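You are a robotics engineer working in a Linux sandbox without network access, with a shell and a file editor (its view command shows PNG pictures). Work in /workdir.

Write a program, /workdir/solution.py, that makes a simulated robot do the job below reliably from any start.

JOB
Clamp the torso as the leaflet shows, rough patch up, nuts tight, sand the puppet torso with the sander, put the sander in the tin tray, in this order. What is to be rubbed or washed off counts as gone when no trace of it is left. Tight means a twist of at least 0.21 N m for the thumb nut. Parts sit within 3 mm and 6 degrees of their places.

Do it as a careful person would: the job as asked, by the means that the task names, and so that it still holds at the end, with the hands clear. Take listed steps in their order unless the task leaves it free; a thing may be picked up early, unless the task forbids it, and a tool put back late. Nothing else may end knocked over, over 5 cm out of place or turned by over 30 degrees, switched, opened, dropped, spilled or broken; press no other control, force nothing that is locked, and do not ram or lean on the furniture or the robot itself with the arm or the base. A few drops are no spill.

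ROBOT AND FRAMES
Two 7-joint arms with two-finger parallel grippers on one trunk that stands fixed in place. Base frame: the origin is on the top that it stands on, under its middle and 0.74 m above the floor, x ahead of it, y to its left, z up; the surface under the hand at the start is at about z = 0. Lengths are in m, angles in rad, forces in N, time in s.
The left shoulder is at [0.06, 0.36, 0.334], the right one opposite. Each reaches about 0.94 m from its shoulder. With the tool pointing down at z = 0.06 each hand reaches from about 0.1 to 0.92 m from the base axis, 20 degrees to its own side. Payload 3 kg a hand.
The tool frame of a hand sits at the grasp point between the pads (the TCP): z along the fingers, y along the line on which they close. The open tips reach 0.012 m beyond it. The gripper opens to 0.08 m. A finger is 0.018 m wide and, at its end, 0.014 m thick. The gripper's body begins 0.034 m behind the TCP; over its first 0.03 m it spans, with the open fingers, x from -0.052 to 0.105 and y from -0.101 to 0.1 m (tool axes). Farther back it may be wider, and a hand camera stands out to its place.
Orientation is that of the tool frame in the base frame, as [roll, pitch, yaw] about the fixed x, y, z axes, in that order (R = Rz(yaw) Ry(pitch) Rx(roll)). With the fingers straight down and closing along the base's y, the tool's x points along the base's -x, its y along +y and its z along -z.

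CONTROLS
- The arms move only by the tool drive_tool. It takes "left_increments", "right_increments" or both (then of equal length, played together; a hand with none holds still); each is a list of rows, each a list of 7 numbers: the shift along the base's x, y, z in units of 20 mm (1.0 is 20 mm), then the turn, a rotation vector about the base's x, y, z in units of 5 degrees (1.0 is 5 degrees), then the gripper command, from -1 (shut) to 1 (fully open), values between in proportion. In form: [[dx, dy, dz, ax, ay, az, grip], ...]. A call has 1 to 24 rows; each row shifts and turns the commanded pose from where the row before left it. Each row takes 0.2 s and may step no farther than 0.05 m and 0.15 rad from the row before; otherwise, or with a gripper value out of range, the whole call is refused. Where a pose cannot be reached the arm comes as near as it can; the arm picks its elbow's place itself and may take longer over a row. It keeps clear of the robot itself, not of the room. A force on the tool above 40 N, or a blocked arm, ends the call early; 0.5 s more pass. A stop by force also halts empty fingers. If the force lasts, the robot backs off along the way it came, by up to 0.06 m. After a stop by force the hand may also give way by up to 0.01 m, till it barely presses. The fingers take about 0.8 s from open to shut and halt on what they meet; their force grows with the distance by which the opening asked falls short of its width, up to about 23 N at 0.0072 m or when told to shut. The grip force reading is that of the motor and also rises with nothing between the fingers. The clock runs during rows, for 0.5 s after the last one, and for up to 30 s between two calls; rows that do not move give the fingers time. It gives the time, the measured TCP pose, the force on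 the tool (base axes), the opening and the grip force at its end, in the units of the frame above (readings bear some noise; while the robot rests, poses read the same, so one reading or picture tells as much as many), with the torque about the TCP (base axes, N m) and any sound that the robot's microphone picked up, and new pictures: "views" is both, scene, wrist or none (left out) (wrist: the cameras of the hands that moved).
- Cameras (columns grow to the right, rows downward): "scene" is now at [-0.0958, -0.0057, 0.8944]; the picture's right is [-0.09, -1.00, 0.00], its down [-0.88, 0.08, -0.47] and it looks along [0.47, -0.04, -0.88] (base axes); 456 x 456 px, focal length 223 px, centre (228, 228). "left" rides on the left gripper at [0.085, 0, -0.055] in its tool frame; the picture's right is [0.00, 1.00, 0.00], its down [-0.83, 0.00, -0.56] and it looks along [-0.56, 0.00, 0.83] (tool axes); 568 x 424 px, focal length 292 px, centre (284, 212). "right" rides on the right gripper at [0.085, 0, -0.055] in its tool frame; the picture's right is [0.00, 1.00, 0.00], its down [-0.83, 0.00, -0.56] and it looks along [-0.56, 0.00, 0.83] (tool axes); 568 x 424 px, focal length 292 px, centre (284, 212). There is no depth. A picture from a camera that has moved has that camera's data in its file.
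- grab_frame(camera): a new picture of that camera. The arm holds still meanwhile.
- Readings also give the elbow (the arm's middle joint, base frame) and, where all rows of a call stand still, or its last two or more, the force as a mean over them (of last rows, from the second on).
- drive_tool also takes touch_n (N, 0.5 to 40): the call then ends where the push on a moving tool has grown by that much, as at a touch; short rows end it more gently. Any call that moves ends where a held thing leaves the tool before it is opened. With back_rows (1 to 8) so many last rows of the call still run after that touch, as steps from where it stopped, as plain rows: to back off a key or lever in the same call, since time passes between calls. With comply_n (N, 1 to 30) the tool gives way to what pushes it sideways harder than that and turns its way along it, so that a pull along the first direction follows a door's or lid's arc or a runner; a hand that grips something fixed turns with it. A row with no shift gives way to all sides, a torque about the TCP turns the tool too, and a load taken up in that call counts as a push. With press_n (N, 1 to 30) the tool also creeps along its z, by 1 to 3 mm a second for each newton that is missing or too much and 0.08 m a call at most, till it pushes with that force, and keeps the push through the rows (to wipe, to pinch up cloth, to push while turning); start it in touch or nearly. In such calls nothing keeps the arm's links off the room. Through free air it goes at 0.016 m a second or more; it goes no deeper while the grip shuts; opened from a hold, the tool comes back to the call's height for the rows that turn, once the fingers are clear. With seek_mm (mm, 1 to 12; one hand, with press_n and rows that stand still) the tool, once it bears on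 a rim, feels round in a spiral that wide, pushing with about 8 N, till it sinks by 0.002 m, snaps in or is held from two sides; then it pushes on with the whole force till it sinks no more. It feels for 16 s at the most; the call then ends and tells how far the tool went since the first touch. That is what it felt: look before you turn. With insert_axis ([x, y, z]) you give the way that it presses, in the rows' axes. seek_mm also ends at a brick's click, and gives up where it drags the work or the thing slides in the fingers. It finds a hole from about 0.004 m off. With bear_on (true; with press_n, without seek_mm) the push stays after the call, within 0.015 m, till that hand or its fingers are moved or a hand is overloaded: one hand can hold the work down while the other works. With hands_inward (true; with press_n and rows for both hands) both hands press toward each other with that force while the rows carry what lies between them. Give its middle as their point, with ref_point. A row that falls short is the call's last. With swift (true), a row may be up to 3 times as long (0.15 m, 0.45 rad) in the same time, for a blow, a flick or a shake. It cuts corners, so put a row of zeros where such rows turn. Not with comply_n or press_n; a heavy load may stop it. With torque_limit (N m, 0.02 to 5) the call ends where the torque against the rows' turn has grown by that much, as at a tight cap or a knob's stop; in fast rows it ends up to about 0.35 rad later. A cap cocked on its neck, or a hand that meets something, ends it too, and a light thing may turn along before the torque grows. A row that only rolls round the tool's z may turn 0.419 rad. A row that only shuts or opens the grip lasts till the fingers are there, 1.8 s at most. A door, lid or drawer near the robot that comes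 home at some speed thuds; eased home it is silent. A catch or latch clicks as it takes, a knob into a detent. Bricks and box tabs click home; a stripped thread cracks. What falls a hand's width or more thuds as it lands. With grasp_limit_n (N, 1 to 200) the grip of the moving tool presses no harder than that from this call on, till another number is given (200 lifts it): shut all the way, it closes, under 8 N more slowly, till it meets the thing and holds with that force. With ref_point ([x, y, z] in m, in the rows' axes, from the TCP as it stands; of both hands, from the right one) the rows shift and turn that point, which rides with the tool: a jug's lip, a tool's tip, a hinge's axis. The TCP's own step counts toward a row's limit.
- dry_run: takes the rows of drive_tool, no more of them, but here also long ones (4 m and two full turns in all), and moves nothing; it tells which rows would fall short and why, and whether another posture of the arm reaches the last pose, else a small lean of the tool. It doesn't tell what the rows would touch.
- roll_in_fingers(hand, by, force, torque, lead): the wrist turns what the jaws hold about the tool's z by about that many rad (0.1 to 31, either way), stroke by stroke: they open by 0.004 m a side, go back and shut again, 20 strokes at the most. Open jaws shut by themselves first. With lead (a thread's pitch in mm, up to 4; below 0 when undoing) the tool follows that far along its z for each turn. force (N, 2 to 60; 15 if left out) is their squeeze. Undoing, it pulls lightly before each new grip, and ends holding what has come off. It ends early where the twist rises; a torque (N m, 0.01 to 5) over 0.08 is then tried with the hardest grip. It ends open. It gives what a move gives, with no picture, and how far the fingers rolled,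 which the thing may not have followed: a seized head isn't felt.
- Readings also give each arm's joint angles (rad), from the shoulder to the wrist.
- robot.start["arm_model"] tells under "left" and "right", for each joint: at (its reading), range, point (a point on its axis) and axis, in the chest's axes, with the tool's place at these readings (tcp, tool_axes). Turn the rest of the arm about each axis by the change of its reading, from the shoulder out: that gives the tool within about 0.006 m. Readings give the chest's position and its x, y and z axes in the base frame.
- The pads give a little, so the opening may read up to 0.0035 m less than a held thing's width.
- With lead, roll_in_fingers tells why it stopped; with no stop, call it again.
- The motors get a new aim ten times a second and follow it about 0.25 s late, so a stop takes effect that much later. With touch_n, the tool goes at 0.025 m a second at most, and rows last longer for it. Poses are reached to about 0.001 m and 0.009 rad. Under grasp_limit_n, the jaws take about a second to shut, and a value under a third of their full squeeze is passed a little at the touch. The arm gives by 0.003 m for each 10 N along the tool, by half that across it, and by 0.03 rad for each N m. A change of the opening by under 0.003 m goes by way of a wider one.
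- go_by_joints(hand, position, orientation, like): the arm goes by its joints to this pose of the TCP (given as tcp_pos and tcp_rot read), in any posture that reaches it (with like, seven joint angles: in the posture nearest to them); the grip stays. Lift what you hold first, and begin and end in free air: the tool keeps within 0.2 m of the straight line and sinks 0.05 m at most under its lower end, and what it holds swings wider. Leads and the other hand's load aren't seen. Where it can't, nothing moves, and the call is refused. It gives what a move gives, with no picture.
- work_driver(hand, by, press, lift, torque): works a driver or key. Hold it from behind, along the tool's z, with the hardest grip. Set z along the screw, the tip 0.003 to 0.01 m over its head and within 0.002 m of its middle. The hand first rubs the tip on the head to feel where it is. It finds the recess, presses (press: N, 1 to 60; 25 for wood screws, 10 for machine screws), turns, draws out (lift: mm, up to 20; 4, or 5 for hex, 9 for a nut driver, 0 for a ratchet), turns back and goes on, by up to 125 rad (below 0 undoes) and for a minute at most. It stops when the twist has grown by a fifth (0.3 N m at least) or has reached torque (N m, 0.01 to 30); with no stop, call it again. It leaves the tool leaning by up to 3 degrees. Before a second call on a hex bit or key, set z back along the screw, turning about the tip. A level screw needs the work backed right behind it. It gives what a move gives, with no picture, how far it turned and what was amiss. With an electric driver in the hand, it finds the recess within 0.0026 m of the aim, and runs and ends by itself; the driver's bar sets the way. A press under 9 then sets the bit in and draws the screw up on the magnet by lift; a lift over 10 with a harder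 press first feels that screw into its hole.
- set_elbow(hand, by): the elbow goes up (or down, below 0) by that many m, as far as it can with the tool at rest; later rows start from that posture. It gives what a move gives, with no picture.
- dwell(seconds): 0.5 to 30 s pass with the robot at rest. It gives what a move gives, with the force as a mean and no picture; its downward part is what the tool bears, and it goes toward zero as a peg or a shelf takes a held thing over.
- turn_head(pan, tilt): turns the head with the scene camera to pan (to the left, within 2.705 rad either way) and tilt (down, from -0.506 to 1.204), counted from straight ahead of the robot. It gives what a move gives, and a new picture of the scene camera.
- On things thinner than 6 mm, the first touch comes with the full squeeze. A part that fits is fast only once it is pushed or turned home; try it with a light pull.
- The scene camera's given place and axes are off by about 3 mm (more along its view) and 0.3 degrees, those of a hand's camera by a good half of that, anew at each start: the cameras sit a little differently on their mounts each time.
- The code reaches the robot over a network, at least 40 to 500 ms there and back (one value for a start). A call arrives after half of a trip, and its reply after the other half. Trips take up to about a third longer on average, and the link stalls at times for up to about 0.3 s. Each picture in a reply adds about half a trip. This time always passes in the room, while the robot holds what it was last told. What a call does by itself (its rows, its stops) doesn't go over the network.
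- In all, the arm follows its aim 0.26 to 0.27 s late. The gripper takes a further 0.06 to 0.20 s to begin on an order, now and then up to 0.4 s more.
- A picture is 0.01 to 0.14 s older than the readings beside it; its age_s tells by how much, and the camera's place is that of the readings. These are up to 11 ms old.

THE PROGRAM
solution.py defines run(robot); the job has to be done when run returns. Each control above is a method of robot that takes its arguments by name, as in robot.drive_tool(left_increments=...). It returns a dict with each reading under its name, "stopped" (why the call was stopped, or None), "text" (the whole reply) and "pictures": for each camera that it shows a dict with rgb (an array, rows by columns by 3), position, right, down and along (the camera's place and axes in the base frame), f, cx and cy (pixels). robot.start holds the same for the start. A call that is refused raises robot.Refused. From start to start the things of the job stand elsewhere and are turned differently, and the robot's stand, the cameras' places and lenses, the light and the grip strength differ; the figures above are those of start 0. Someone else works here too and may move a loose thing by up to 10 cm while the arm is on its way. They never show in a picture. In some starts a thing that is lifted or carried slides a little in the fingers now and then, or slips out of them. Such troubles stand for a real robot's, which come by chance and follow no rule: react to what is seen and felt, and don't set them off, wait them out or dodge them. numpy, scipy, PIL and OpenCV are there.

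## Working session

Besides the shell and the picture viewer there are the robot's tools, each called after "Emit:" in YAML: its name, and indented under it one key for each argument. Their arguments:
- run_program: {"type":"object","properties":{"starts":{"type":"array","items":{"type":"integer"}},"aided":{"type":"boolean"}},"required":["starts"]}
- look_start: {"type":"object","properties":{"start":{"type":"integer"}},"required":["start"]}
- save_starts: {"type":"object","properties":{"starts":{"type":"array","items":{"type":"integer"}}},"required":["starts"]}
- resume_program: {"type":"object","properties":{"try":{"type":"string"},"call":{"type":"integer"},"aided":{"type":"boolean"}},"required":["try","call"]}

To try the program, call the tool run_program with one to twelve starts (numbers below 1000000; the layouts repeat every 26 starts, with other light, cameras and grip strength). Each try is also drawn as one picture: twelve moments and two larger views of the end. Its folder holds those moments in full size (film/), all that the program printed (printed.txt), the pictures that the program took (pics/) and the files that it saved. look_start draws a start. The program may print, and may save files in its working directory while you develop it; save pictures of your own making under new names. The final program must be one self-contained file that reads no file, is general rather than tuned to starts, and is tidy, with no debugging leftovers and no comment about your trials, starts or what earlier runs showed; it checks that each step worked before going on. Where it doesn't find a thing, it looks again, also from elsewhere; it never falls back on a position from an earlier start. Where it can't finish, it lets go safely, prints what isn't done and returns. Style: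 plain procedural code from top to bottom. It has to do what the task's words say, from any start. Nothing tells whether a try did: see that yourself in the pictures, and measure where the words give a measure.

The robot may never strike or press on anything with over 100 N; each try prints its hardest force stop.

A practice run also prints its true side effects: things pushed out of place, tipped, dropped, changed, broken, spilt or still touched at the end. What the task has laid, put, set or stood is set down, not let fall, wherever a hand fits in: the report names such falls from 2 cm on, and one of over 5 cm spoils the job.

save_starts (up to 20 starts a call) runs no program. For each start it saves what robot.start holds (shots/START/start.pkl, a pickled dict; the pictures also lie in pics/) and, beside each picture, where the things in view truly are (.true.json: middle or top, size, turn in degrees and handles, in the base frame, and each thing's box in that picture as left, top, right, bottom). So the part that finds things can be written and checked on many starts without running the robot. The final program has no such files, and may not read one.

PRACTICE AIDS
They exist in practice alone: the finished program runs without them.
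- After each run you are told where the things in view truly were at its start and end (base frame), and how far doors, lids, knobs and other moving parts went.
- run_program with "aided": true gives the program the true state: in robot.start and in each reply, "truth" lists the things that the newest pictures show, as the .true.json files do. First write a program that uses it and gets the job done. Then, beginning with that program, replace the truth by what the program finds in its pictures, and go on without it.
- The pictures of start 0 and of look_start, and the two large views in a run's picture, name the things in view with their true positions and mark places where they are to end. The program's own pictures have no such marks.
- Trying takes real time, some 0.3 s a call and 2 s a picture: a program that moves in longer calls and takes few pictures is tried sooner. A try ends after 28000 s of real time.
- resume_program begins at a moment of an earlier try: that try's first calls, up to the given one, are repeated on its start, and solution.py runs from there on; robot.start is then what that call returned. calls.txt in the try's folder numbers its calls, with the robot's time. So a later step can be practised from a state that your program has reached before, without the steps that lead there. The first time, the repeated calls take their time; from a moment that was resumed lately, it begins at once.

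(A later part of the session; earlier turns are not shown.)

```bash
cd /workdir && cat dev/p30_fit.py dev/p40_shapes.py dev/p45_see.py
```

```text
# ---------------------------------------------------------------- shapes, and fitting them to the edges in pictures

def solid(*lofts):
    """A triangle mesh of lofts. A loft is a stack of rings with equally many points each, closed at both ends."""
    vertices, faces = [], []
    for rings in lofts:
        rings = np.asarray(rings, float)
        count, size = rings.shape[:2]
        index = sum(map(len, vertices)) + np.arange(count * size).reshape(count, size)
        caps = np.repeat(index[-1, -1] + np.array([[1], [2]]), size, 1)
        a = np.vstack([caps[:1], index, caps[1:]])
        b = np.roll(a, -1, 1)
        triangles = np.vstack([np.stack([a[1:-1], b[1:-1], b[2:]], -1).reshape(-1, 3)[:-size],
                               np.stack([a[:-2], b[1:-1], a[1:-1]], -1).reshape(-1, 3)[:size],
                               np.stack([a[1:-1], b[2:], a[2:]], -1).reshape(-1, 3)[:-size],
                               np.stack([a[-2], b[-2], a[-1]], -1)])
        vertices.append(np.vstack([rings.reshape(-1, 3), rings[[0, -1]].mean(1)]))
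        corners = np.vstack(vertices)[triangles]
        faces.append(triangles if np.linalg.det(corners - corners.mean((0, 1))).sum() > 0 else triangles[:, ::-1])
    vertices, faces = np.vstack(vertices) / 1000, np.vstack(faces)
    corners = vertices[faces]
    normals = unit(np.cross(corners[:, 1] - corners[:, 0], corners[:, 2] - corners[:, 0]))
    sides = np.sort(np.stack([faces, np.roll(faces, -1, 1)], -1).reshape(-1, 2), axis=1)
    order = np.lexsort(sides.T)
    edges, beside = sides[order[::2]], (order // 3).reshape(-1, 2)
    sharp = (normals[beside[:, 0]] * normals[beside[:, 1]]).sum(1) < 0.55
    boxes = np.array([[np.min(rings, (0, 1)), np.max(rings, (0, 1))] for rings in lofts]) / 1000
    return dict(vertices=vertices, faces=faces, normals=normals, edges=edges, beside=beside, sharp=sharp, boxes=boxes)


def ring(z, radius, x=0.0, y=0.0, count=16):
    angle = np.arange(count) * 2 * np.pi / count
    return np.stack([x + radius * np.cos(angle), y + radius * np.sin(angle), np.full(count, z)], 1)


def rounded(z, length, width, corner):
    angle = (np.arange(4)[:, None] + np.linspace(0, 1, 4)).ravel() * np.pi / 2
    signs = np.repeat([[1, 1], [-1, 1], [-1, -1], [1, -1]], 4, 0)
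    outline = signs * [length / 2 - corner, width / 2 - corner] + corner * np.stack([np.cos(angle), np.sin(angle)], 1)
    return np.c_[outline, np.full(16, z)]


def beam(x, width, stations):
    """A block along y; at each station (y, bottom, top) its cross-section is a rectangle."""
    return [[(x - width / 2, y, bottom), (x + width / 2, y, bottom), (x + width / 2, y, top), (x - width / 2, y, top)]
            for y, bottom, top in stations]


def notch(half_length, half_width, rim, depth, power=2.0):
    """Stations (y, level) along a face with a rounded notch in its middle."""
    across = np.sin(np.linspace(-1.35, 1.35, 13)) / np.sin(1.35)
    sink = (1 - np.abs(0.97 * across) ** power) ** (1 / power)
    level = rim + depth * (sink - sink[0]) / (1 - sink[0])
    return [(-half_length, rim), *zip(half_width * across, level), (half_length, rim)]


def oval(x, half_width, half_height, power=2.0, z=0.0):
    angle = (np.arange(28) + 0.5) * 2 * np.pi / 28
    c, s = np.cos(angle), np.sin(angle)
    radius = (np.abs(c) ** power + np.abs(s) ** power) ** (-1 / power)
    return np.stack([np.full(28, x), half_width * radius * c, z + half_height * radius * s], 1)


def make_view(reading, camera):
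    """A picture with what is needed to relate it to the room."""
    picture = reading['pictures'][camera]
    given = pose(picture['position'])
    given[:3, :3] = Rotation.from_matrix(np.stack([picture['right'], picture['down'], picture['along']], 1)).as_matrix()
    view = dict(camera=camera, rgb=picture['rgb'], given=given, f=picture['f'], centre=np.array([picture['cx'], picture['cy']]) - 0.5,
                tones=cv2.GaussianBlur(np.log(picture['rgb'].astype(np.float32) + 25), (0, 0), 0.6),
                postures={hand: joints(hand) for hand in HANDS})
    if camera in HANDS:
        view.update(tool=tool_pose(camera), gap=finger_gap(camera))
    return view


def camera_pose(view):
    return view['given'] @ state['camera_error'][view['camera']]


def project(view, points, camera=None):
    local = apply(inverse(camera_pose(view) if camera is None else camera), points)
    return view['centre'] + view['f'] * local[..., :2] / np.maximum(local[..., 2:], 1e-3)


def point_at_height(view, pixels, z):
    camera = camera_pose(view)
    offsets = (np.asarray(pixels) - view['centre']) / view['f']
    rays = np.concatenate([offsets, np.ones(offsets.shape[:-1] + (1,))], -1) @ camera[:3, :3].T
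    return camera[:3, 3] + rays * (z - camera[2, 3]) / np.minimum(rays[..., 2:], -1e-3)


def sample(image, pixels):
    grid = np.asarray(pixels, np.float32)
    values = cv2.remap(image, grid.reshape(len(grid), -1, 2), None, cv2.INTER_LINEAR, borderMode=cv2.BORDER_REPLICATE)
    return values.reshape(grid.shape[:-1] + image.shape[2:])


def hidden_by(shape, eye, points):
    """Which points the shape hides from the eye (all in the shape's frame)."""
    corners = shape['vertices'][shape['faces']] - eye
    corners = corners[(corners[:, 0] * shape['normals']).sum(1) < -1e-5]
    corners = corners[np.abs(np.linalg.det(corners)) > 1e-14]
    weights = ((points - eye) @ np.linalg.inv(corners).transpose(1, 0, 2).reshape(3, -1)).reshape(len(points), -1, 3)
    return ((weights.min(2) > 0) & (weights.sum(2) > 1.008)).any(1)


def in_sight(view, points, others=()):
    """Which points lie in the picture, hidden neither by the hand nor by the others, given as (shape, pose)."""
    pixels, eye = project(view, points), camera_pose(view)[:3, 3]
    seen = ((pixels > 3) & (pixels < np.array(view['rgb'].shape[1::-1]) - 4)).all(1)
    if 'tool' in view:
        halves = [(FINGER, view['tool'] @ pose(turn=(0, 0, side)) @ pose((0, view['gap'] / 2, 0))) for side in (0, np.pi)]
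        others = [*others, *halves, (PALM, view['tool'])]
    for shape, T in others:
        if seen.any():
            seen[seen] = ~hidden_by(shape, apply(inverse(T), eye), apply(inverse(T), points[seen]))
    return seen


def outline(shape, T, view, others=(), spacing=4.0):
    """Points on the edges that the view should show: edge numbers and places along them."""
    eye = apply(inverse(T), camera_pose(view)[:3, 3])
    facing = ((eye - shape['vertices'][shape['faces'][:, 0]]) * shape['normals']).sum(1)[shape['beside']] > 0
    chosen = np.flatnonzero((facing[:, 0] != facing[:, 1]) | (shape['sharp'] & facing[:, 0]))
    ends = project(view, apply(T, shape['vertices']))[shape['edges'][chosen]]
    run = np.r_[0, np.cumsum(np.minimum(np.linalg.norm(ends[:, 1] - ends[:, 0], axis=1), 600))]
    marks = np.arange(spacing / 2, run[-1], max(spacing, run[-1] / 600))
    which = np.searchsorted(run, marks) - 1
    edge, along = chosen[which], (marks - run[which]) / (run[which + 1] - run[which])
    points = edge_points(shape, edge, along)
    seen = in_sight(view, apply(T, points), others)
    if seen.any():
        seen[seen] = ~hidden_by(shape, eye, points[seen])
    return edge[seen], along[seen]


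def edge_points(shape, edge, along):
    ends = shape['vertices'][shape['edges'][edge]]
    return ends[:, 0] + along[:, None] * (ends[:, 1] - ends[:, 0])


def match_edges(shape, T, view, edge, along, reach):
    """Looks across each outline point for the picture's edge: its pixel, the normal and how clear it is."""
    pixels = project(view, apply(T, edge_points(shape, edge, along)))
    tangent = unit(project(view, apply(T, edge_points(shape, edge, along + 0.01))) - pixels)
    normal = tangent[:, ::-1] * [1, -1]
    steps = np.arange(-reach - 1, reach + 1.01, 0.5)
    grid = pixels[:, None, None] + steps[:, None, None] * normal[:, None, None] + np.array([[-1.2], [0], [1.2]]) * tangent[:, None, None]
    profile = sample(view['tones'], grid).mean(2)
    slope = profile[:, 2:] - profile[:, :-2]
    grey = slope.mean(2, keepdims=True)
    strength = np.sqrt(grey[..., 0] ** 2 + 4 * ((slope - grey) ** 2).sum(2))
    middle = strength[:, 1:-1]
    peaks = (middle >= strength[:, :-2]) & (middle > strength[:, 2:])
    best = (peaks * np.sqrt(middle) * np.exp(-0.5 * (steps[2:-2] / reach) ** 2)).argmax(1)
    rows = np.arange(len(best))
    left, top, right = (strength[rows, best + k] for k in range(3))
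    offset = steps[2:-2][best] + 0.25 * (left - right) / np.minimum(left - 2 * top + right, -1e-6)
    clarity = np.clip((top - 0.015) / 0.05, 0, 1) * peaks[rows, best]
    return pixels + np.clip(offset, -reach - 1, reach + 1)[:, None] * normal, normal, clarity


def fit(shape, T, views, freedom, reaches=(8, 5, 3, 2, 1.5), others=(), camera_freedom=None):
    """Moves the shape till its edges lie on those in the views. Returns its pose and the share of edges found.

    freedom is the spread allowed for the three shifts and three turns in the shape's own axes. With camera_freedom
    the error in the camera's given pose is fitted as well.
    """
    camera = views[0]['camera']
    spread = np.r_[freedom, np.zeros(6) if camera_freedom is None else camera_freedom]
    start, error = T, state['camera_error'][camera]
    x, share = np.zeros(12), 0.0

    def misses(x, matches):
        placed, shift = start @ pose(*(x * spread)[:6].reshape(2, 3)), pose(*(x * spread)[6:].reshape(2, 3))
        return np.concatenate([((project(view, apply(placed, points), view['given'] @ error @ shift if view['camera'] == camera else None)
                                 - pixels) * normal).sum(1) for view, points, pixels, normal, _ in matches])

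    for reach in reaches:
        matches = []
        for view in views:
            edge, along = outline(shape, T, view, others)
            if len(edge):
                matches.append((view, edge_points(shape, edge, along), *match_edges(shape, T, view, edge, along, reach)))
        if sum(len(match[1]) for match in matches) < 12:
            return T, 0.0
        clarity = np.concatenate([match[4] for match in matches])
        miss = misses(x, matches)
        J = np.stack([(misses(x + 1e-3 * step, matches) - miss) / 1e-3 if free else 0 * miss
                      for step, free in zip(np.eye(12), spread)], 1)
        step = np.zeros(12)
        for _ in range(6):
            weight = clarity / (1 + ((miss + J @ step) / (0.35 * reach)) ** 2) ** 2
            step = np.linalg.solve(J.T @ (J * weight[:, None]) + np.eye(12), -J.T @ (weight * miss) - x)
        x = x + step
        share = np.mean((np.abs(miss + J @ step) < 1.0) * np.minimum(1, 2 * clarity))
        T = start @ pose(*(x * spread)[:6].reshape(2, 3))
        state['camera_error'][camera] = error @ pose(*(x * spread)[6:].reshape(2, 3))
    return T, share


# ---------------------------------------------------------------- the things of the job (shapes in mm)

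def star(z, radius, lobes=0.0):
    angle = np.arange(36) * np.pi / 18
    reach = radius + lobes * np.cos(6 * angle)
    return np.stack([reach * np.cos(angle), reach * np.sin(angle), np.full(36, z)], 1)


def holes(z):
    return [[ring(z, 4.55, 0, y), ring(z + 0.05, 4.55, 0, y)] for y in (-42, 42)]


FINGER = solid([[(-11.5, y0, z), (11.5, y0, z), (11.5, y1, z), (-11.5, y1, z)]
                for z, y0, y1 in [(-45, 0, 30), (-13, 0, 21), (13, 0, 16)]])
PALM = solid(beam(0, 50, [(-100, -80, -34), (100, -80, -34)]))
TORSO_STATIONS = [(-78, 29), (-76.5, 30), (-70, 30), (-65.3, 25), (-34, 25), (-30, 27.6), (-14, 29), (3, 37.4), (8.5, 39),
                  (38.5, 39), (47.5, 33), (52.5, 18)]
SHAPES = dict(
    jig=solid(beam(0, 220, [(-72, 0, 18), (72, 0, 18)]),
              beam(71.3, 20, [(y, 18, z) for y, z in notch(30, 11.7, 51.5, -11.5)]),
              *[[ring(18, 3.8, -45, y), ring(90.7, 3.8, -45, y), ring(92, 3.2, -45, y)] for y in (-42, 42)],
              *[[ring(18, 4, x, y, 10), ring(19.3, 4, x, y, 10)] for x in (-96, 96) for y in (-60, 60)]),
    cradle=solid(beam(0, 26, [(y, 0, z) for y, z in notch(58, 25.6, 34, -15.3, 5.3)]), *holes(34)),
    bar=solid(beam(0, 26, [(y, z, 26) for y, z in notch(58, 26.7, 0, 14.8, 3.9)]), *holes(26)),
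    torso=solid([oval(x, half, 0.6 * half, 3) for x, half in TORSO_STATIONS], [oval(52, 11, 11), oval(78, 11, 11)]),
    nut=solid([star(0, 7), star(5, 7), star(5.1, 14.1, 1.47), star(6, 15.1, 1.47), star(14.3, 15.1, 1.47),
               star(15.8, 14.4, 1.47), star(16.5, 12.8, 1.47), star(17, 6)], [ring(17, 4.1), ring(17.05, 4.1)]),
    sander=solid([rounded(0, 41.2, 69, 3.5), rounded(27.5, 41.2, 68.4, 3.5), rounded(30, 39.5, 66.7, 3), rounded(31.5, 34, 61, 2)]),
    tray=solid([rounded(0, 118, 103, 9), rounded(18, 123, 108, 10.5)]),
    rest=solid(beam(0, 166, [(-32, 0, 7), (32, 0, 7)]), beam(-49, 23.5, [(-32, 7, 14.5), (32, 7, 14.5)]),
               beam(67, 15.7, [(y, 7, z) for y, z in notch(30, 12, 27, -9, 20)])),
    leaflet=solid([[(x, y, z) for y, z in ((0, 0), (150, 265), (190, 0))] for x in (-210, 210)]))


def kind_of(name):
    return name.split()[-1]


def shape_of(name):
    return SHAPES[kind_of(name)]


def load_points(hand):
    """Points of what the hand holds, in the tool's frame."""
    if hand not in state['held']:
        return np.zeros((0, 3))
    name, in_hand = state['held'][hand]
    return apply(in_hand, shape_of(name)['vertices'][::7])


# ---------------------------------------------------------------- finding things in pictures

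# Colours against that of the bench, as logarithms of red over green and of green over blue, and their spreads.
TINTS = dict(bench=(0, 0, 0.07, 0.1), jig=(0.035, -0.06, 0.045, 0.05), cradle=(0.18, 0.12, 0.065, 0.11), sander=(0.115, 0.135, 0.06, 0.08),
             bar=(-0.65, -0.02, 0.33, 0.3), nut=(-0.14, -0.27, 0.13, 0.15), tray=(-0.14, -0.26, 0.1, 0.12),
             torso=(-0.025, 0.015, 0.06, 0.07), rest=(-0.025, 0.015, 0.06, 0.07))
FLAT = (0.01, 0.01, 0, 0, 0, 0.1)
TILTED = (0.01, 0.01, 0.006, 0.1, 0.1, 0.1)


def likeness(view, kind):
    """For each pixel, from 0 to 1, how much it has the colour of that kind of thing."""
    def nearness(tint, red, green, red_spread, green_spread):
        return np.exp(-(((tint - [red, green]) / [red_spread, green_spread]) ** 2).sum(-1) ** 2).astype(np.float32)

    logs = np.log(cv2.GaussianBlur(view['rgb'].astype(np.float32), (0, 0), 0.7) + 4)
    tint, bench = -np.diff(logs), np.array([0.19, 0.34])
    for _ in range(3):
        bench = np.average(tint[::4, ::4], (0, 1), np.dstack([nearness(tint[::4, ::4], *bench, 0.08, 0.1) + 1e-9] * 2))
    like = nearness(tint - bench, *TINTS[kind])
    if kind in ('nut', 'torso', 'rest'):
        wood = nearness(tint - bench, *TINTS['bench']) + 1e-3
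        span = int(0.25 * view['f'] / camera_pose(view)[2, 3]) | 1
        brighter = logs[..., 1] - cv2.blur(wood * logs[..., 1], (span, span)) / cv2.blur(wood, (span, span))
        like *= np.clip(0.8 - 4 * brighter if kind == 'nut' else 0.1 + 3.5 * brighter, 0, 1)
    return like


def top_view(view, image, frame, xs, ys):
    """The image laid out on the bench, on a grid in the frame's axes: rows along x, columns along y."""
    grid = np.stack([*np.meshgrid(xs, ys, indexing='ij'), np.zeros((len(xs), len(ys)))], -1)
    return cv2.remap(image, project(view, apply(frame, grid)).astype(np.float32), None, cv2.INTER_LINEAR)


def find_bench(view):
    """The bench's edges as (point, inward normal): the far one, then the right, the near and the left one."""
    grid = np.arange(-1.3, 1.3, 0.005)
    wood = ndimage.binary_opening(top_view(view, likeness(view, 'bench'), np.eye(4), grid, grid) > 0.3, iterations=2)
    labels = ndimage.label(wood)[0]
    bench = labels == np.bincount(labels[wood], minlength=2).argmax()
    if bench.sum() < 8000:
        return None
    rim = grid[np.argwhere(bench & ~ndimage.binary_erosion(bench))]
    best, edges = 0, None
    for angle in np.arange(-0.5, np.pi / 2 - 0.5, 0.004):
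        normals = -np.array([(np.cos(a), np.sin(a), 0) for a in angle - np.arange(4) * np.pi / 2])
        depths = normals[:, :2] @ rim.T
        levels = depths.min(1, keepdims=True) + np.arange(0, 0.05, 0.002)
        votes = np.exp(-((depths[:, None] - levels[..., None]) / 0.005) ** 2).sum(2)
        if votes.max(1).sum() > best:
            best, edges = votes.max(1).sum(), list(zip(levels[range(4), votes.argmax(1), None] * normals, normals))
    return edges


def find_leaflet(view):
    """The leaflet stands against the far wall; its pose is that of the middle of its lower edge."""
    point, normal = state['edges'][0]
    frame = flat_pose(*point, np.arctan2(normal[0], -normal[1]))
    xs, ys = np.arange(-1, 1, 0.005), np.arange(-0.35, 0, 0.005)
    wood = top_view(view, likeness(view, 'bench'), frame, xs, ys)
    along = ndimage.uniform_filter1d(wood, 84, 0)
    score = np.roll(along, 3, 1) - np.roll(along, -3, 1) + np.roll(np.roll(wood, 47, 0) + np.roll(wood, -47, 0), -3, 1) / 4
    i, j = np.unravel_index(score[:, 3:-3].argmax(), score[:, 3:-3].shape)
    T, share = fit(SHAPES['leaflet'], frame @ pose((xs[i], ys[j + 3], 0)), [view], (0.03, 0.03, 0, 0, 0, 0.1))
    return T if share > 0.35 else None


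def others_than(name):
    """Shapes and poses of all the other known things."""
    poses = {**state['things'], **{key: tool_pose(hand) @ in_hand for hand, (key, in_hand) in state['held'].items()}}
    return [(shape_of(key), T) for key, T in poses.items() if key != name]


def room_around(points, names):
    """How far each row of points stays from the named things."""
    room = np.full(len(points), 1.0)
    for name in names:
        local = apply(inverse(state['things'][name]), points)
        for low, high in shape_of(name)['boxes']:
            room = np.minimum(room, np.maximum(low - local, local - high).max(2).min(1))
    return room


def on_open_bench(view, points):
    """Which points lie over the bench, hidden neither by the leaflet nor by the robot."""
    eye = camera_pose(view)[:3, 3]
    good = in_sight(view, points, [(SHAPES['leaflet'], state['leaflet'])])
    for point, normal in state['edges']:
        good &= (points - point) @ normal > 0.01
    balls = [MAST_BALLS]
    for hand in HANDS:
        centres, radii = arm_balls(hand, view['postures'][hand])
        balls.append(np.c_[centres[0], 0.8 * radii][:6 if hand == view['camera'] else None])
    balls = np.vstack(balls)
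    balls = balls[np.linalg.norm(balls[:, :3] - eye, axis=1) > 0.15]
    rays = (points - eye)[:, None]
    nearest = np.clip((rays * (balls[:, :3] - eye)).sum(2) / (rays ** 2).sum(2), 0, 1)
    return good & (np.linalg.norm(eye + nearest[..., None] * rays - balls[:, :3], axis=2) > balls[:, 3]).all(1)


def surface_points(shape, count=120):
    """Points just within the shape's surface, and points on a level ring round it."""
    random = state['random']
    corners = shape['vertices'][shape['faces']]
    areas = np.linalg.norm(np.cross(corners[:, 1] - corners[:, 0], corners[:, 2] - corners[:, 0]), axis=1)
    faces = random.choice(len(areas), count, p=areas / areas.sum())
    inside = (corners[faces] * random.dirichlet(np.ones(3), count)[..., None]).sum(1) - 0.001 * shape['normals'][faces]
    angle = np.linspace(0, 2 * np.pi, 400, endpoint=False)
    ways = np.stack([np.cos(angle), np.sin(angle), 0 * angle], 1)
    rim = shape['vertices'][(ways @ shape['vertices'].T).argmax(1)] * [1, 1, 0] + 0.008 * ways + inside.mean(0) * UP
    run = np.r_[0, np.cumsum(np.linalg.norm(np.diff(rim, axis=0), axis=1))]
    return inside, np.stack([np.interp(np.linspace(0, run[-1], count // 2), run, values) for values in rim.T], 1)


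def colour_score(view, like, points, poses):
    """How fully the colour fills the thing at each pose, less how much it reaches beyond it."""
    inside, around = (sample(like, project(view, apply(poses, group))).mean(1) for group in points)
    return inside - around


def likely_poses(name, view, like, points):
    """A few distinct poses, lying on the bench, that suit the colours in the view."""
    random = state['random']
    height = 0.028 if name == 'torso' else 0.0
    pixels = np.argwhere(ndimage.grey_erosion(like, 3) > 0.35)[:, ::-1]
    if not len(pixels):
        return []
    spots = point_at_height(view, random.choice(pixels, 6000), height + points[0][:, 2].mean())
    solid_things = [key for key in state['things'] if key != name and {key, name} != {'torso', 'rest'}]
    spots = spots[on_open_bench(view, spots) & (room_around(spots[:, None] * [1, 1, 0] + 0.004 * UP, solid_things) > 0.002)]
    places = np.c_[spots[:, :2], random.uniform(-np.pi, np.pi, len(spots))]
    size = np.linalg.norm(points[1], axis=1).max()
    for spread, kept in ((0.008, 24), (0.005, 12), (0.003, 8), (0.0015, 6), (0, 5)):
        if not len(places):
            return []
        poses = np.tile(pose((0, 0, height)), (len(places), 1, 1))
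        poses[:, :2, 3], poses[:, :3, :3] = places[:, :2], Rotation.from_rotvec(places[:, 2:] * UP).as_matrix()
        score, best = colour_score(view, like, points, poses), []
        while len(best) < kept and score.max() > 0.1:
            best.append(score.argmax())
            score[np.linalg.norm(poses[:, :2, [0, 3]] - poses[best[-1], :2][:, [0, 3]], axis=1) @ [size, 1] < 0.4 * size] = 0
        places = (places[best] + random.normal(0, 1, (80, len(best), 3)) * [spread, spread, spread / size]).reshape(-1, 3)
    return poses[best]


def search(name, view, expected=None):
    """Looks for the thing anywhere in the view. Returns how well it was seen, from 0 to 1, and its pose."""
    shape = shape_of(name)
    like, points = likeness(view, kind_of(name)), surface_points(shape)
    others = [(shape_of(key), tool_pose(hand) @ in_hand) for hand, (key, in_hand) in state['held'].items()]
    if name == 'rest' and 'torso' in state['things']:
        others.append((SHAPES['torso'], state['things']['torso']))

    def rate(T):
        reach = max(3, 0.009 * view['f'] / np.linalg.norm(camera_pose(view)[:3, 3] - T[:3, 3]))
        T, share = fit(shape, T, [view], TILTED if name == 'torso' else FLAT, np.geomspace(reach, 1.5, 7), others)
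        colour = colour_score(view, like, points, T[None])[0]
        return share * min(1, colour / 0.4) * min(1, 0.15 + on_open_bench(view, apply(T, points[0])).mean()), T

    guesses = [*likely_poses(name, view, like, points), *([] if expected is None else [expected])]
    best = max(map(rate, guesses), key=lambda result: result[0], default=(0, None))
    if 0.3 < best[0] < 0.9:
        nudges = [flat_pose(*nudge) for nudge in ((0.013, 0, 0, 0), (-0.013, 0, 0, 0), (0, 0.013, 0, 0), (0, -0.013, 0, 0), (0, 0, 0, np.pi))]
        best = max([best, *(rate(best[1] @ nudge) for nudge in nudges)], key=lambda result: result[0])
    return best
```

```bash
cd /workdir && cat dev/p50_grasp.py dev/p60_look.py dev/p70_handle.py
```

```text
# ---------------------------------------------------------------- grasps

# Width between the fingers (mm), and the places (mm), headings (degrees) and penalties of the holds for working with a part.
# The shallow hold near one end lets the palm pass over the studs.
WORKING_HOLDS = dict(
    cradle=(26, [((0, 36 * end, 36), 90 * end * way, 0.75 * (1 - way)) for end in (1, -1) for way in (1, -1)]),
    bar=(26, [((0, 36 * end, 27), 90 * end * way, 0.75 * (1 - way)) for end in (1, -1) for way in (1, -1)]),
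    torso=(58, [((-20, 0, 7), heading, 0) for heading in (0, 180)]),
    nut=(30, [((0, 0, 14), heading, 0) for heading in range(0, 360, 60)]),
    sander=(42, [((0, 0, 21), heading, 0) for heading in (90, -90)]))
# The ranges of the holds for fetching a part out of a tight spot: place (mm), then skew and sideways tilt (degrees).
FETCHING_HOLDS = dict(cradle=((0, -46, 20), (0, 46, 24), 35, 8), bar=((0, -46, 17), (0, 46, 23), 35, 10),
                      torso=((-52, 0, 3), (-20, 0, 7), 18, 14), nut=((0, 0, 14), (0, 0, 18), 30, 0),
                      sander=((0, -22, 18), (0, 22, 26), 30, 10))
BODY_POINTS = np.array([(x, y, z) for xs, ys, z in ((range(-20, 21, 10), range(-100, 101, 10), -34),
                                                    (range(-52, -20, 11), range(-18, 19, 9), -41),
                                                    (range(69, 106, 9), range(-18, 19, 9), -47)) for x in xs for y in ys]) / 1000


def working_grasps(name):
    """The tool's poses in the part's frame, the openings to come with and the penalties."""
    width, holds = WORKING_HOLDS[kind_of(name)]
    tools = np.array([tool_down(np.array(spot) / 1000, np.radians(heading)) for spot, heading, _ in holds])
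    return tools, np.full(len(holds), width / 1000 + 0.018), np.array([hold[2] for hold in holds], float)


def fetching_grasps(name, count=900):
    """Like working_grasps, with the hand askew and leaning in all sorts of ways."""
    width, holds = WORKING_HOLDS[kind_of(name)]
    first, last, most_skew, most_tilt = FETCHING_HOLDS[kind_of(name)]
    random = state['random']
    skew, lean, tilt = np.radians(random.uniform([-most_skew, -35, -most_tilt], [most_skew, 25, most_tilt], (count, 3))).T
    heading = np.radians(random.choice([hold[1] for hold in holds], count)) + skew
    spots = random.uniform(first, last, (count, 3)) / 1000
    tools = np.array([pose(spots[i], (0, 0, heading[i])) @ pose(turn=(tilt[i], 0, 0)) @ tool_down((0, 0, 0), 0, lean[i])
                      for i in range(count)])
    openings = np.minimum(0.08, (width + 20 * np.abs(np.sin(skew))) / np.cos(skew) / 1000 + 0.018)
    return tools, openings, 3 * np.abs(skew) + 1.5 * np.abs(lean) + 7 * np.abs(tilt)


def crowding(name, tools, openings):
    """A cost for how near the hand comes to the table and to the things on it when it takes the named one."""
    body = apply(tools, BODY_POINTS)
    fingers = np.array([(x, side * y, z, side) for x in (-0.01, 0.01) for side in (1, -1)
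                        for y, z in ((0, 0.012), (0.015, 0.012), (0.022, -0.013))])
    fingers = apply(tools, fingers[:, :3] + openings[:, None, None] / 2 * fingers[:, 3:] * [0, 1, 0])
    room = np.minimum(room_around(body, state['things']), body[:, :, 2].min(1) - 0.005)
    beside = np.minimum(room_around(fingers, [key for key in state['things'] if key != name]), fingers[:, :, 2].min(1) + 0.004)
    cost = 3 * np.maximum(0, 1 - room / 0.01) ** 2 + 3 * np.maximum(0, 1 - beside / 0.005) ** 2
    return np.where(room < 0.003, np.inf, cost)


def rate_grasps(hand, name, grasps):
    """The cost of taking the part by each of the grasps; only the most promising ones are worked out."""
    tools, openings, penalties = grasps
    tools = state['things'][name] @ tools
    penalties = penalties + crowding(name, tools, openings)
    for failed in state['failed grasps']:
        penalties += 8 * (np.linalg.norm((tools - failed)[:, :3] * [0.05, 0.05, 0.05, 1], axis=(1, 2)) < 0.025)
    guess = penalties + tightness(*ball_clearances(hand, apply(tools, HAND_BALLS[:, :3]), HAND_BALLS[:, 3]))
    cost = np.full(len(tools), np.inf)
    tried = [i for i in np.argsort(guess + state['random'].uniform(0, 2.5, len(tools)))[:40] if np.isfinite(guess[i])]
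    if tried:
        cost[tried] = penalties[tried] + postures(hand, [[raised(T, SAFE_HEIGHT), T] for T in tools[tried]])[1].min(1)
    return cost


def carrying_route(name, goal, grasp):
    """Tool poses from a safe height down to where the part is at the goal."""
    lowest = apply(goal, shape_of(name)['vertices'])[:, 2].min()
    return [raised(goal @ grasp, max(0.03, SAFE_HEIGHT + 0.005 - lowest)), goal @ grasp]


def rate_goals(hand, name, tools, goals):
    """For each grasp, the cost of bringing the part to the easiest of the goals."""
    routes = [carrying_route(name, goal, tool) for tool in tools for goal in goals]
    return postures(hand, routes)[1].reshape(len(tools), -1).min(1)


def best_grasp(name, grasps, goal_lists=()):
    """The cheapest grasp with which one goal of each list is reached: (cost, hand, tool in the part's frame, opening)."""
    choices = []
    for hand in HANDS:
        cost = rate_grasps(hand, name, grasps)
        for goals, most in zip(goal_lists, (np.inf, 3.0)):
            fit_ones = np.isfinite(cost)
            if fit_ones.any():
                cost[fit_ones] += np.minimum(most, rate_goals(hand, name, grasps[0][fit_ones], goals))
        choices.append((cost.min(), hand, grasps[0][cost.argmin()], grasps[1][cost.argmin()]))
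    return min(choices, key=lambda choice: choice[0])


def squared_up(name, tool):
    """The tool's pose in the part's frame once the jaws have centred the part and turned it flat to their pads."""
    sides = working_grasps(name)[0][:, :3, 1]
    side = sides[(sides @ tool[:3, 1]).argmax()]
    turn = Rotation.align_vectors([side], [tool[:3, 1]])[0].as_rotvec()
    return pose(tool[:3, 3] - side * (side @ tool[:3, 3]), turn) @ pose(turn=turn_of(tool))


# ---------------------------------------------------------------- looking round

# Places over the bench to look down on: x and y in the leaflet's frame, and the camera's distance.
VIEWPOINTS = np.array([(0, -0.25, 0.42), (-0.33, -0.17, 0.42), (0.28, -0.2, 0.42), (0.1, -0.42, 0.32), (-0.2, -0.42, 0.32),
                       (0.14, -0.13, 0.32), (-0.14, -0.13, 0.32), (0.38, -0.02, 0.32), (0.38, -0.35, 0.32),
                       (-0.42, 0.02, 0.32), (-0.46, -0.35, 0.32)])
SEEN, CLEARLY_SEEN = 0.6, 0.75
SYMMETRY = dict(cradle=2, bar=2, torso=1, nut=6, sander=2, tray=2)


def look(robot, camera):
    keep(robot.dwell(seconds=0.5))
    return make_view(robot.grab_frame(camera=camera), camera)


def look_down_on(robot, point, distance, hands=HANDS, facing=None, lean=0.4):
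    """A view of the point from whichever hand can get above it, or None."""
    turns = np.arange(-6, 6) * np.pi / 6
    penalties = np.abs(np.sin(turns)) if facing is None else 4 * np.abs(turns)
    yaws = turns + (yaw_of(state['leaflet']) + np.pi / 2 if facing is None else facing)
    routes = [[viewing_pose(point, distance, yaw, lean)] for yaw in yaws]
    for hand in sorted(state['held'] or hands, key=lambda hand: postures(hand, routes)[1].min() + (hand != state['working'])):
        if begin_route(robot, hand, routes, penalties) is not None:
            return look(robot, hand)
    return None


def survey_room(robot):
    """Finds the bench, the walls along its far and right edges, and the leaflet."""
    view = make_view(robot.start, 'scene')
    for pan, tilt in ((0, 1.1), (-0.4, 1.0), (0.4, 1.0), (0, 0.8)):
        state['edges'] = find_bench(view)
        state['leaflet'] = find_leaflet(view) if state['edges'] else None
        if state['leaflet'] is not None:
            return
        view = make_view(keep(robot.turn_head(pan=pan, tilt=tilt)), 'scene')
    raise Setback('the bench with the leaflet was not found')


def find(robot, names):
    """Looks over the bench from one place after another till the named things are found."""
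    points = apply(state['leaflet'], VIEWPOINTS * [1, 1, 0])
    stops = list(zip(points, VIEWPOINTS[:, 2]))
    if len(names) == 1 and names[0] in state['last places']:
        last = state['last places'][names[0]] * [1, 1, 0]
        stops = [(last, 0.36), *sorted(stops, key=lambda stop: np.linalg.norm(stop[0] - last))]
    views, scores = [], dict.fromkeys(names, 0.0)
    for number, stop in enumerate(stops):
        views.append(look_down_on(robot, *stop))
        if len(names) > 1 and number < 2:
            continue
        for name in names:
            for view in views:
                score, T = search(name, view) if view and scores[name] < 0.9 else (0, None)
                if score > max(SEEN, scores[name]):
                    scores[name], state['things'][name] = score, T
        views = []
        if min(score for name, score in scores.items() if name != 'rest') > (CLEARLY_SEEN if number < 4 else SEEN):
            return
    raise Setback('not found: ' + ', '.join(name for name in names if name not in state['things']))


def forget(name):
    state['last places'][name] = state['things'].pop(name)[:3, 3]


def calibrate(robot, hand):
    """Works out from three views of the jig how the hand's camera sits on its mount."""
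    jig, facing = state['things']['jig'], yaw_of(state['leaflet']) + np.pi / 2
    views = [look_down_on(robot, apply(jig, (-0.01, 0, 0.03)), 0.25, [hand], facing + turn, lean)
             for turn, lean in ((-1.0, 0.15), (0, 0.3), (1.0, 0.15))]
    views = [view for view in views if view]
    if views:
        jig, share = fit(SHAPES['jig'], jig, views, FLAT, others=others_than('jig'), camera_freedom=[0.002] * 3 + [0.004] * 3)
        if share > SEEN:
            state['things']['jig'] = jig
            state['calibrated'].add(hand)


def equivalents(name, T):
    """The poses in which the part looks the same."""
    count = SYMMETRY[kind_of(name)]
    return [T @ flat_pose(0, 0, 0, 2 * np.pi * k / count) for k in range(count)]


def is_near(A, B, distance, angle):
    return np.all(np.array(gap_between(A, B)) < (distance, angle))


def look_again(name, view):
    """Finds the thing anew in a view from close by. Returns whether it is about where it was."""
    expected = state['things'][name]
    score, T = search(name, view, expected)
    if score < 0.5:
        forget(name)
        return False
    state['things'][name] = min(equivalents(name, T), key=lambda T: gap_between(T, expected)[1])
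    return is_near(state['things'][name], expected, 0.012, 0.2)


def measure_load(hand, view):
    """Finds how the held part sits in the fingers."""
    name, in_hand = state['held'][hand]
    if kind_of(name) == 'nut':
        return
    shape, freedom = shape_of(name), (0.003, 0.003, 0.003, 0.05, 0.05, 0.05)
    T, share = fit(shape, view['tool'] @ in_hand, [view], freedom)
    if share < CLEARLY_SEEN:
        slides = [pose((x, 0, z), (0, turn, 0)) for x in (-0.005, 0, 0.005) for z in (0, 0.005) for turn in (-0.2, 0, 0.2)]
        T, share = max((fit(shape, view['tool'] @ slid @ in_hand, [view], freedom) for slid in slides), key=lambda result: result[1])
    if share < 0.5:
        raise Setback(f'the {name} is not seen in the fingers as it should be')
    state['held'][hand] = name, inverse(view['tool']) @ T


# ---------------------------------------------------------------- taking things and putting them down

def load_pose(hand):
    return tool_pose(hand) @ state['held'][hand][1]


def rise(robot, hand, height):
    """Lifts the tool straight up to that height."""
    aim = state['aim'][hand]
    if aim[2, 3] < height and slide(robot, hand, raised(aim, height - aim[2, 3])):
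        keep(robot.dwell(seconds=1.0))
        raise Setback(f'the {hand} hand was stopped on its way up')


def pick_up(robot, hand, name, grasp, opening):
    """Grips the part and lifts it. Returns False if it turns out to lie elsewhere."""
    target = state['things'][name] @ grasp
    if begin_route(robot, hand, [[raised(target, SAFE_HEIGHT + 0.02), target]]) is None:
        raise Setback(f'the {hand} arm found no way to the {name}')
    set_grip(robot, hand, opening)
    far = look(robot, hand)
    if not look_again(name, far):
        return False
    T, freedom = state['things'][name], TILTED if name == 'torso' else FLAT
    go(robot, hand, raised(T @ grasp, 0.045))
    near = look(robot, hand)
    now, share = fit(shape_of(name), T, [near], freedom)
    if share < SEEN or not is_near(now, T, 0.005, 0.12):
        rise(robot, hand, target[2, 3] + SAFE_HEIGHT)
        return False
    T = state['things'][name] = fit(shape_of(name), now, [far, near], freedom, (3, 2, 1.5))[0]
    if slide(robot, hand, T @ grasp, 0.005, touch_n=6) and not is_near(tool_pose(hand), T @ grasp, 0.003, 0.1):
        state['failed grasps'].append(T @ grasp)
        raise Setback(f'the hand met something on its way down to the {name}')
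    go(robot, hand, T @ grasp)
    set_grip(robot, hand, 0)
    if abs(finger_gap(hand) - WORKING_HOLDS[kind_of(name)][0] / 1000) > 0.012:
        state['failed grasps'].append(T @ grasp)
        raise Setback(f'the fingers did not close on the {name}')
    state['held'][hand] = name, inverse(squared_up(name, inverse(state['things'].pop(name)) @ tool_pose(hand)))
    rise(robot, hand, tool_pose(hand)[2, 3] + SAFE_HEIGHT + 0.005)
    measure_load(hand, look(robot, hand))
    return True


def take(robot, name, *goal_lists):
    """Takes the part so that it can be brought to its goals, fetching it out of a tight spot first. Returns the hand."""
    fetched = 0
    for _ in range(10):
        if name not in state['things']:
            find(robot, [name])
        choice = working = best_grasp(name, working_grasps(name), goal_lists)
        if working[0] > 4 + 3 * fetched:
            fetching = best_grasp(name, fetching_grasps(name))
            choice = fetching if fetching[0] + 2 + 3 * fetched < working[0] else working
        cost, hand, grasp, opening = choice
        if not np.isfinite(cost):
            forget(name)
            raise Setback(f'no hand can take the {name} where it lies')
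        if hand not in state['calibrated']:
            calibrate(robot, hand)
        if pick_up(robot, hand, name, grasp, opening):
            if choice is working:
                return hand
            set_aside(robot, hand, goal_lists)
            fetched += 1
    raise Setback(f'the {name} could not be taken')


def carry(robot, hand, goals, penalties=0.0):
    """Brings the held part over the easiest of the goals. Returns that goal."""
    name, in_hand = state['held'][hand]
    number = begin_route(robot, hand, [carrying_route(name, goal, inverse(in_hand)) for goal in goals], penalties)
    if number is None:
        raise Setback(f'the {hand} arm found no way to bring the {name}')
    return goals[number]


def bring_to(robot, hand, T):
    """Puts the held part at the pose, through free air close by."""
    if not go(robot, hand, T @ inverse(state['held'][hand][1])):
        keep(robot.dwell(seconds=1.0))
        raise Setback(f'the {hand} hand could not get into place')


def lower(robot, hand, drop, force=4):
    """Lowers the tool gently till it has sunk by drop or bears on something. Returns how far it sank."""
    start = state['aim'][hand]
    slide(robot, hand, raised(start, -drop), 0.003, touch_n=force)
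    return start[2, 3] - tool_pose(hand)[2, 3]


def let_go(robot, hand, goal):
    """Leaves the part at the goal: opens the fingers a little and lifts the hand clear."""
    state['things'][state['held'].pop(hand)[0]] = goal
    set_grip(robot, hand, finger_gap(hand) + 0.014)
    rise(robot, hand, max(tool_pose(hand)[2, 3] + 0.06, SAFE_HEIGHT + 0.025))


def set_down(robot, hand, goal):
    """Sets the part, which hangs over the goal, down on it."""
    bring_to(robot, hand, raised(goal, 0.012))
    if lower(robot, hand, 0.018, 3) < 0.006:
        raise Setback('the place to set it down is not free')
    let_go(robot, hand, goal)


def free_places(hand, count=400):
    """Poses on the open bench for the held part, the roomiest near the middle first."""
    name, in_hand = state['held'][hand]
    shape = shape_of(name)
    places = state['random'].uniform([0.25, -0.35, -np.pi], [0.62, 0.4, np.pi], (count, 3))
    poses = np.array([flat_pose(x, y, -shape['vertices'][:, 2].min(), yaw) for x, y, yaw in places])
    points = apply(poses, surface_points(shape)[0])
    room = np.minimum(room_around(points * [1, 1, 0], state['things']), ball_clearances(hand, points, 0.01)[1])
    room = np.minimum(room, -apply(inverse(state['leaflet']), points)[..., 1].max(1))
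    for point, normal in state['edges']:
        room = np.minimum(room, ((points - point) @ normal).min(1) - 0.03)
    cost = (np.minimum(10, crowding(name, poses @ inverse(in_hand), np.full(count, finger_gap(hand) + 0.014)))
            - 40 * np.minimum(room, 0.05) + 4 * np.linalg.norm(places[:, :2] - [0.45, 0], axis=1))
    return [poses[i] for i in np.argsort(cost) if room[i] > 0.015][:40]


def set_aside(robot, hand, goal_lists=()):
    """Sets the held part down on a free place from which it can well be taken again."""
    name, in_hand = state['held'][hand]
    places = free_places(hand)
    if not places:
        raise Setback(f'there is no free place for the {name}')
    cost = postures(hand, [carrying_route(name, place, inverse(in_hand)) for place in places])[1].min(1) + np.arange(len(places)) / 20
    best = np.argsort(cost)[:8]
    for i in best:
        state['things'][name] = places[i]
        cost[i] += min(20, best_grasp(name, working_grasps(name), goal_lists[:1])[0])
        del state['things'][name]
    place = carry(robot, hand, [places[i] for i in best], cost[best])
    measure_load(hand, look(robot, hand))
    set_down(robot, hand, place)


def clear_hands(robot):
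    """Brings the hands up and sets down what they hold."""
    for hand in HANDS:
        state['aim'][hand] = tool_pose(hand)
        if hand not in state['held']:
            set_grip(robot, hand, finger_gap(hand) + 0.014)
        rise(robot, hand, SAFE_HEIGHT + 0.03)
        if hand in state['held']:
            set_aside(robot, hand)
```

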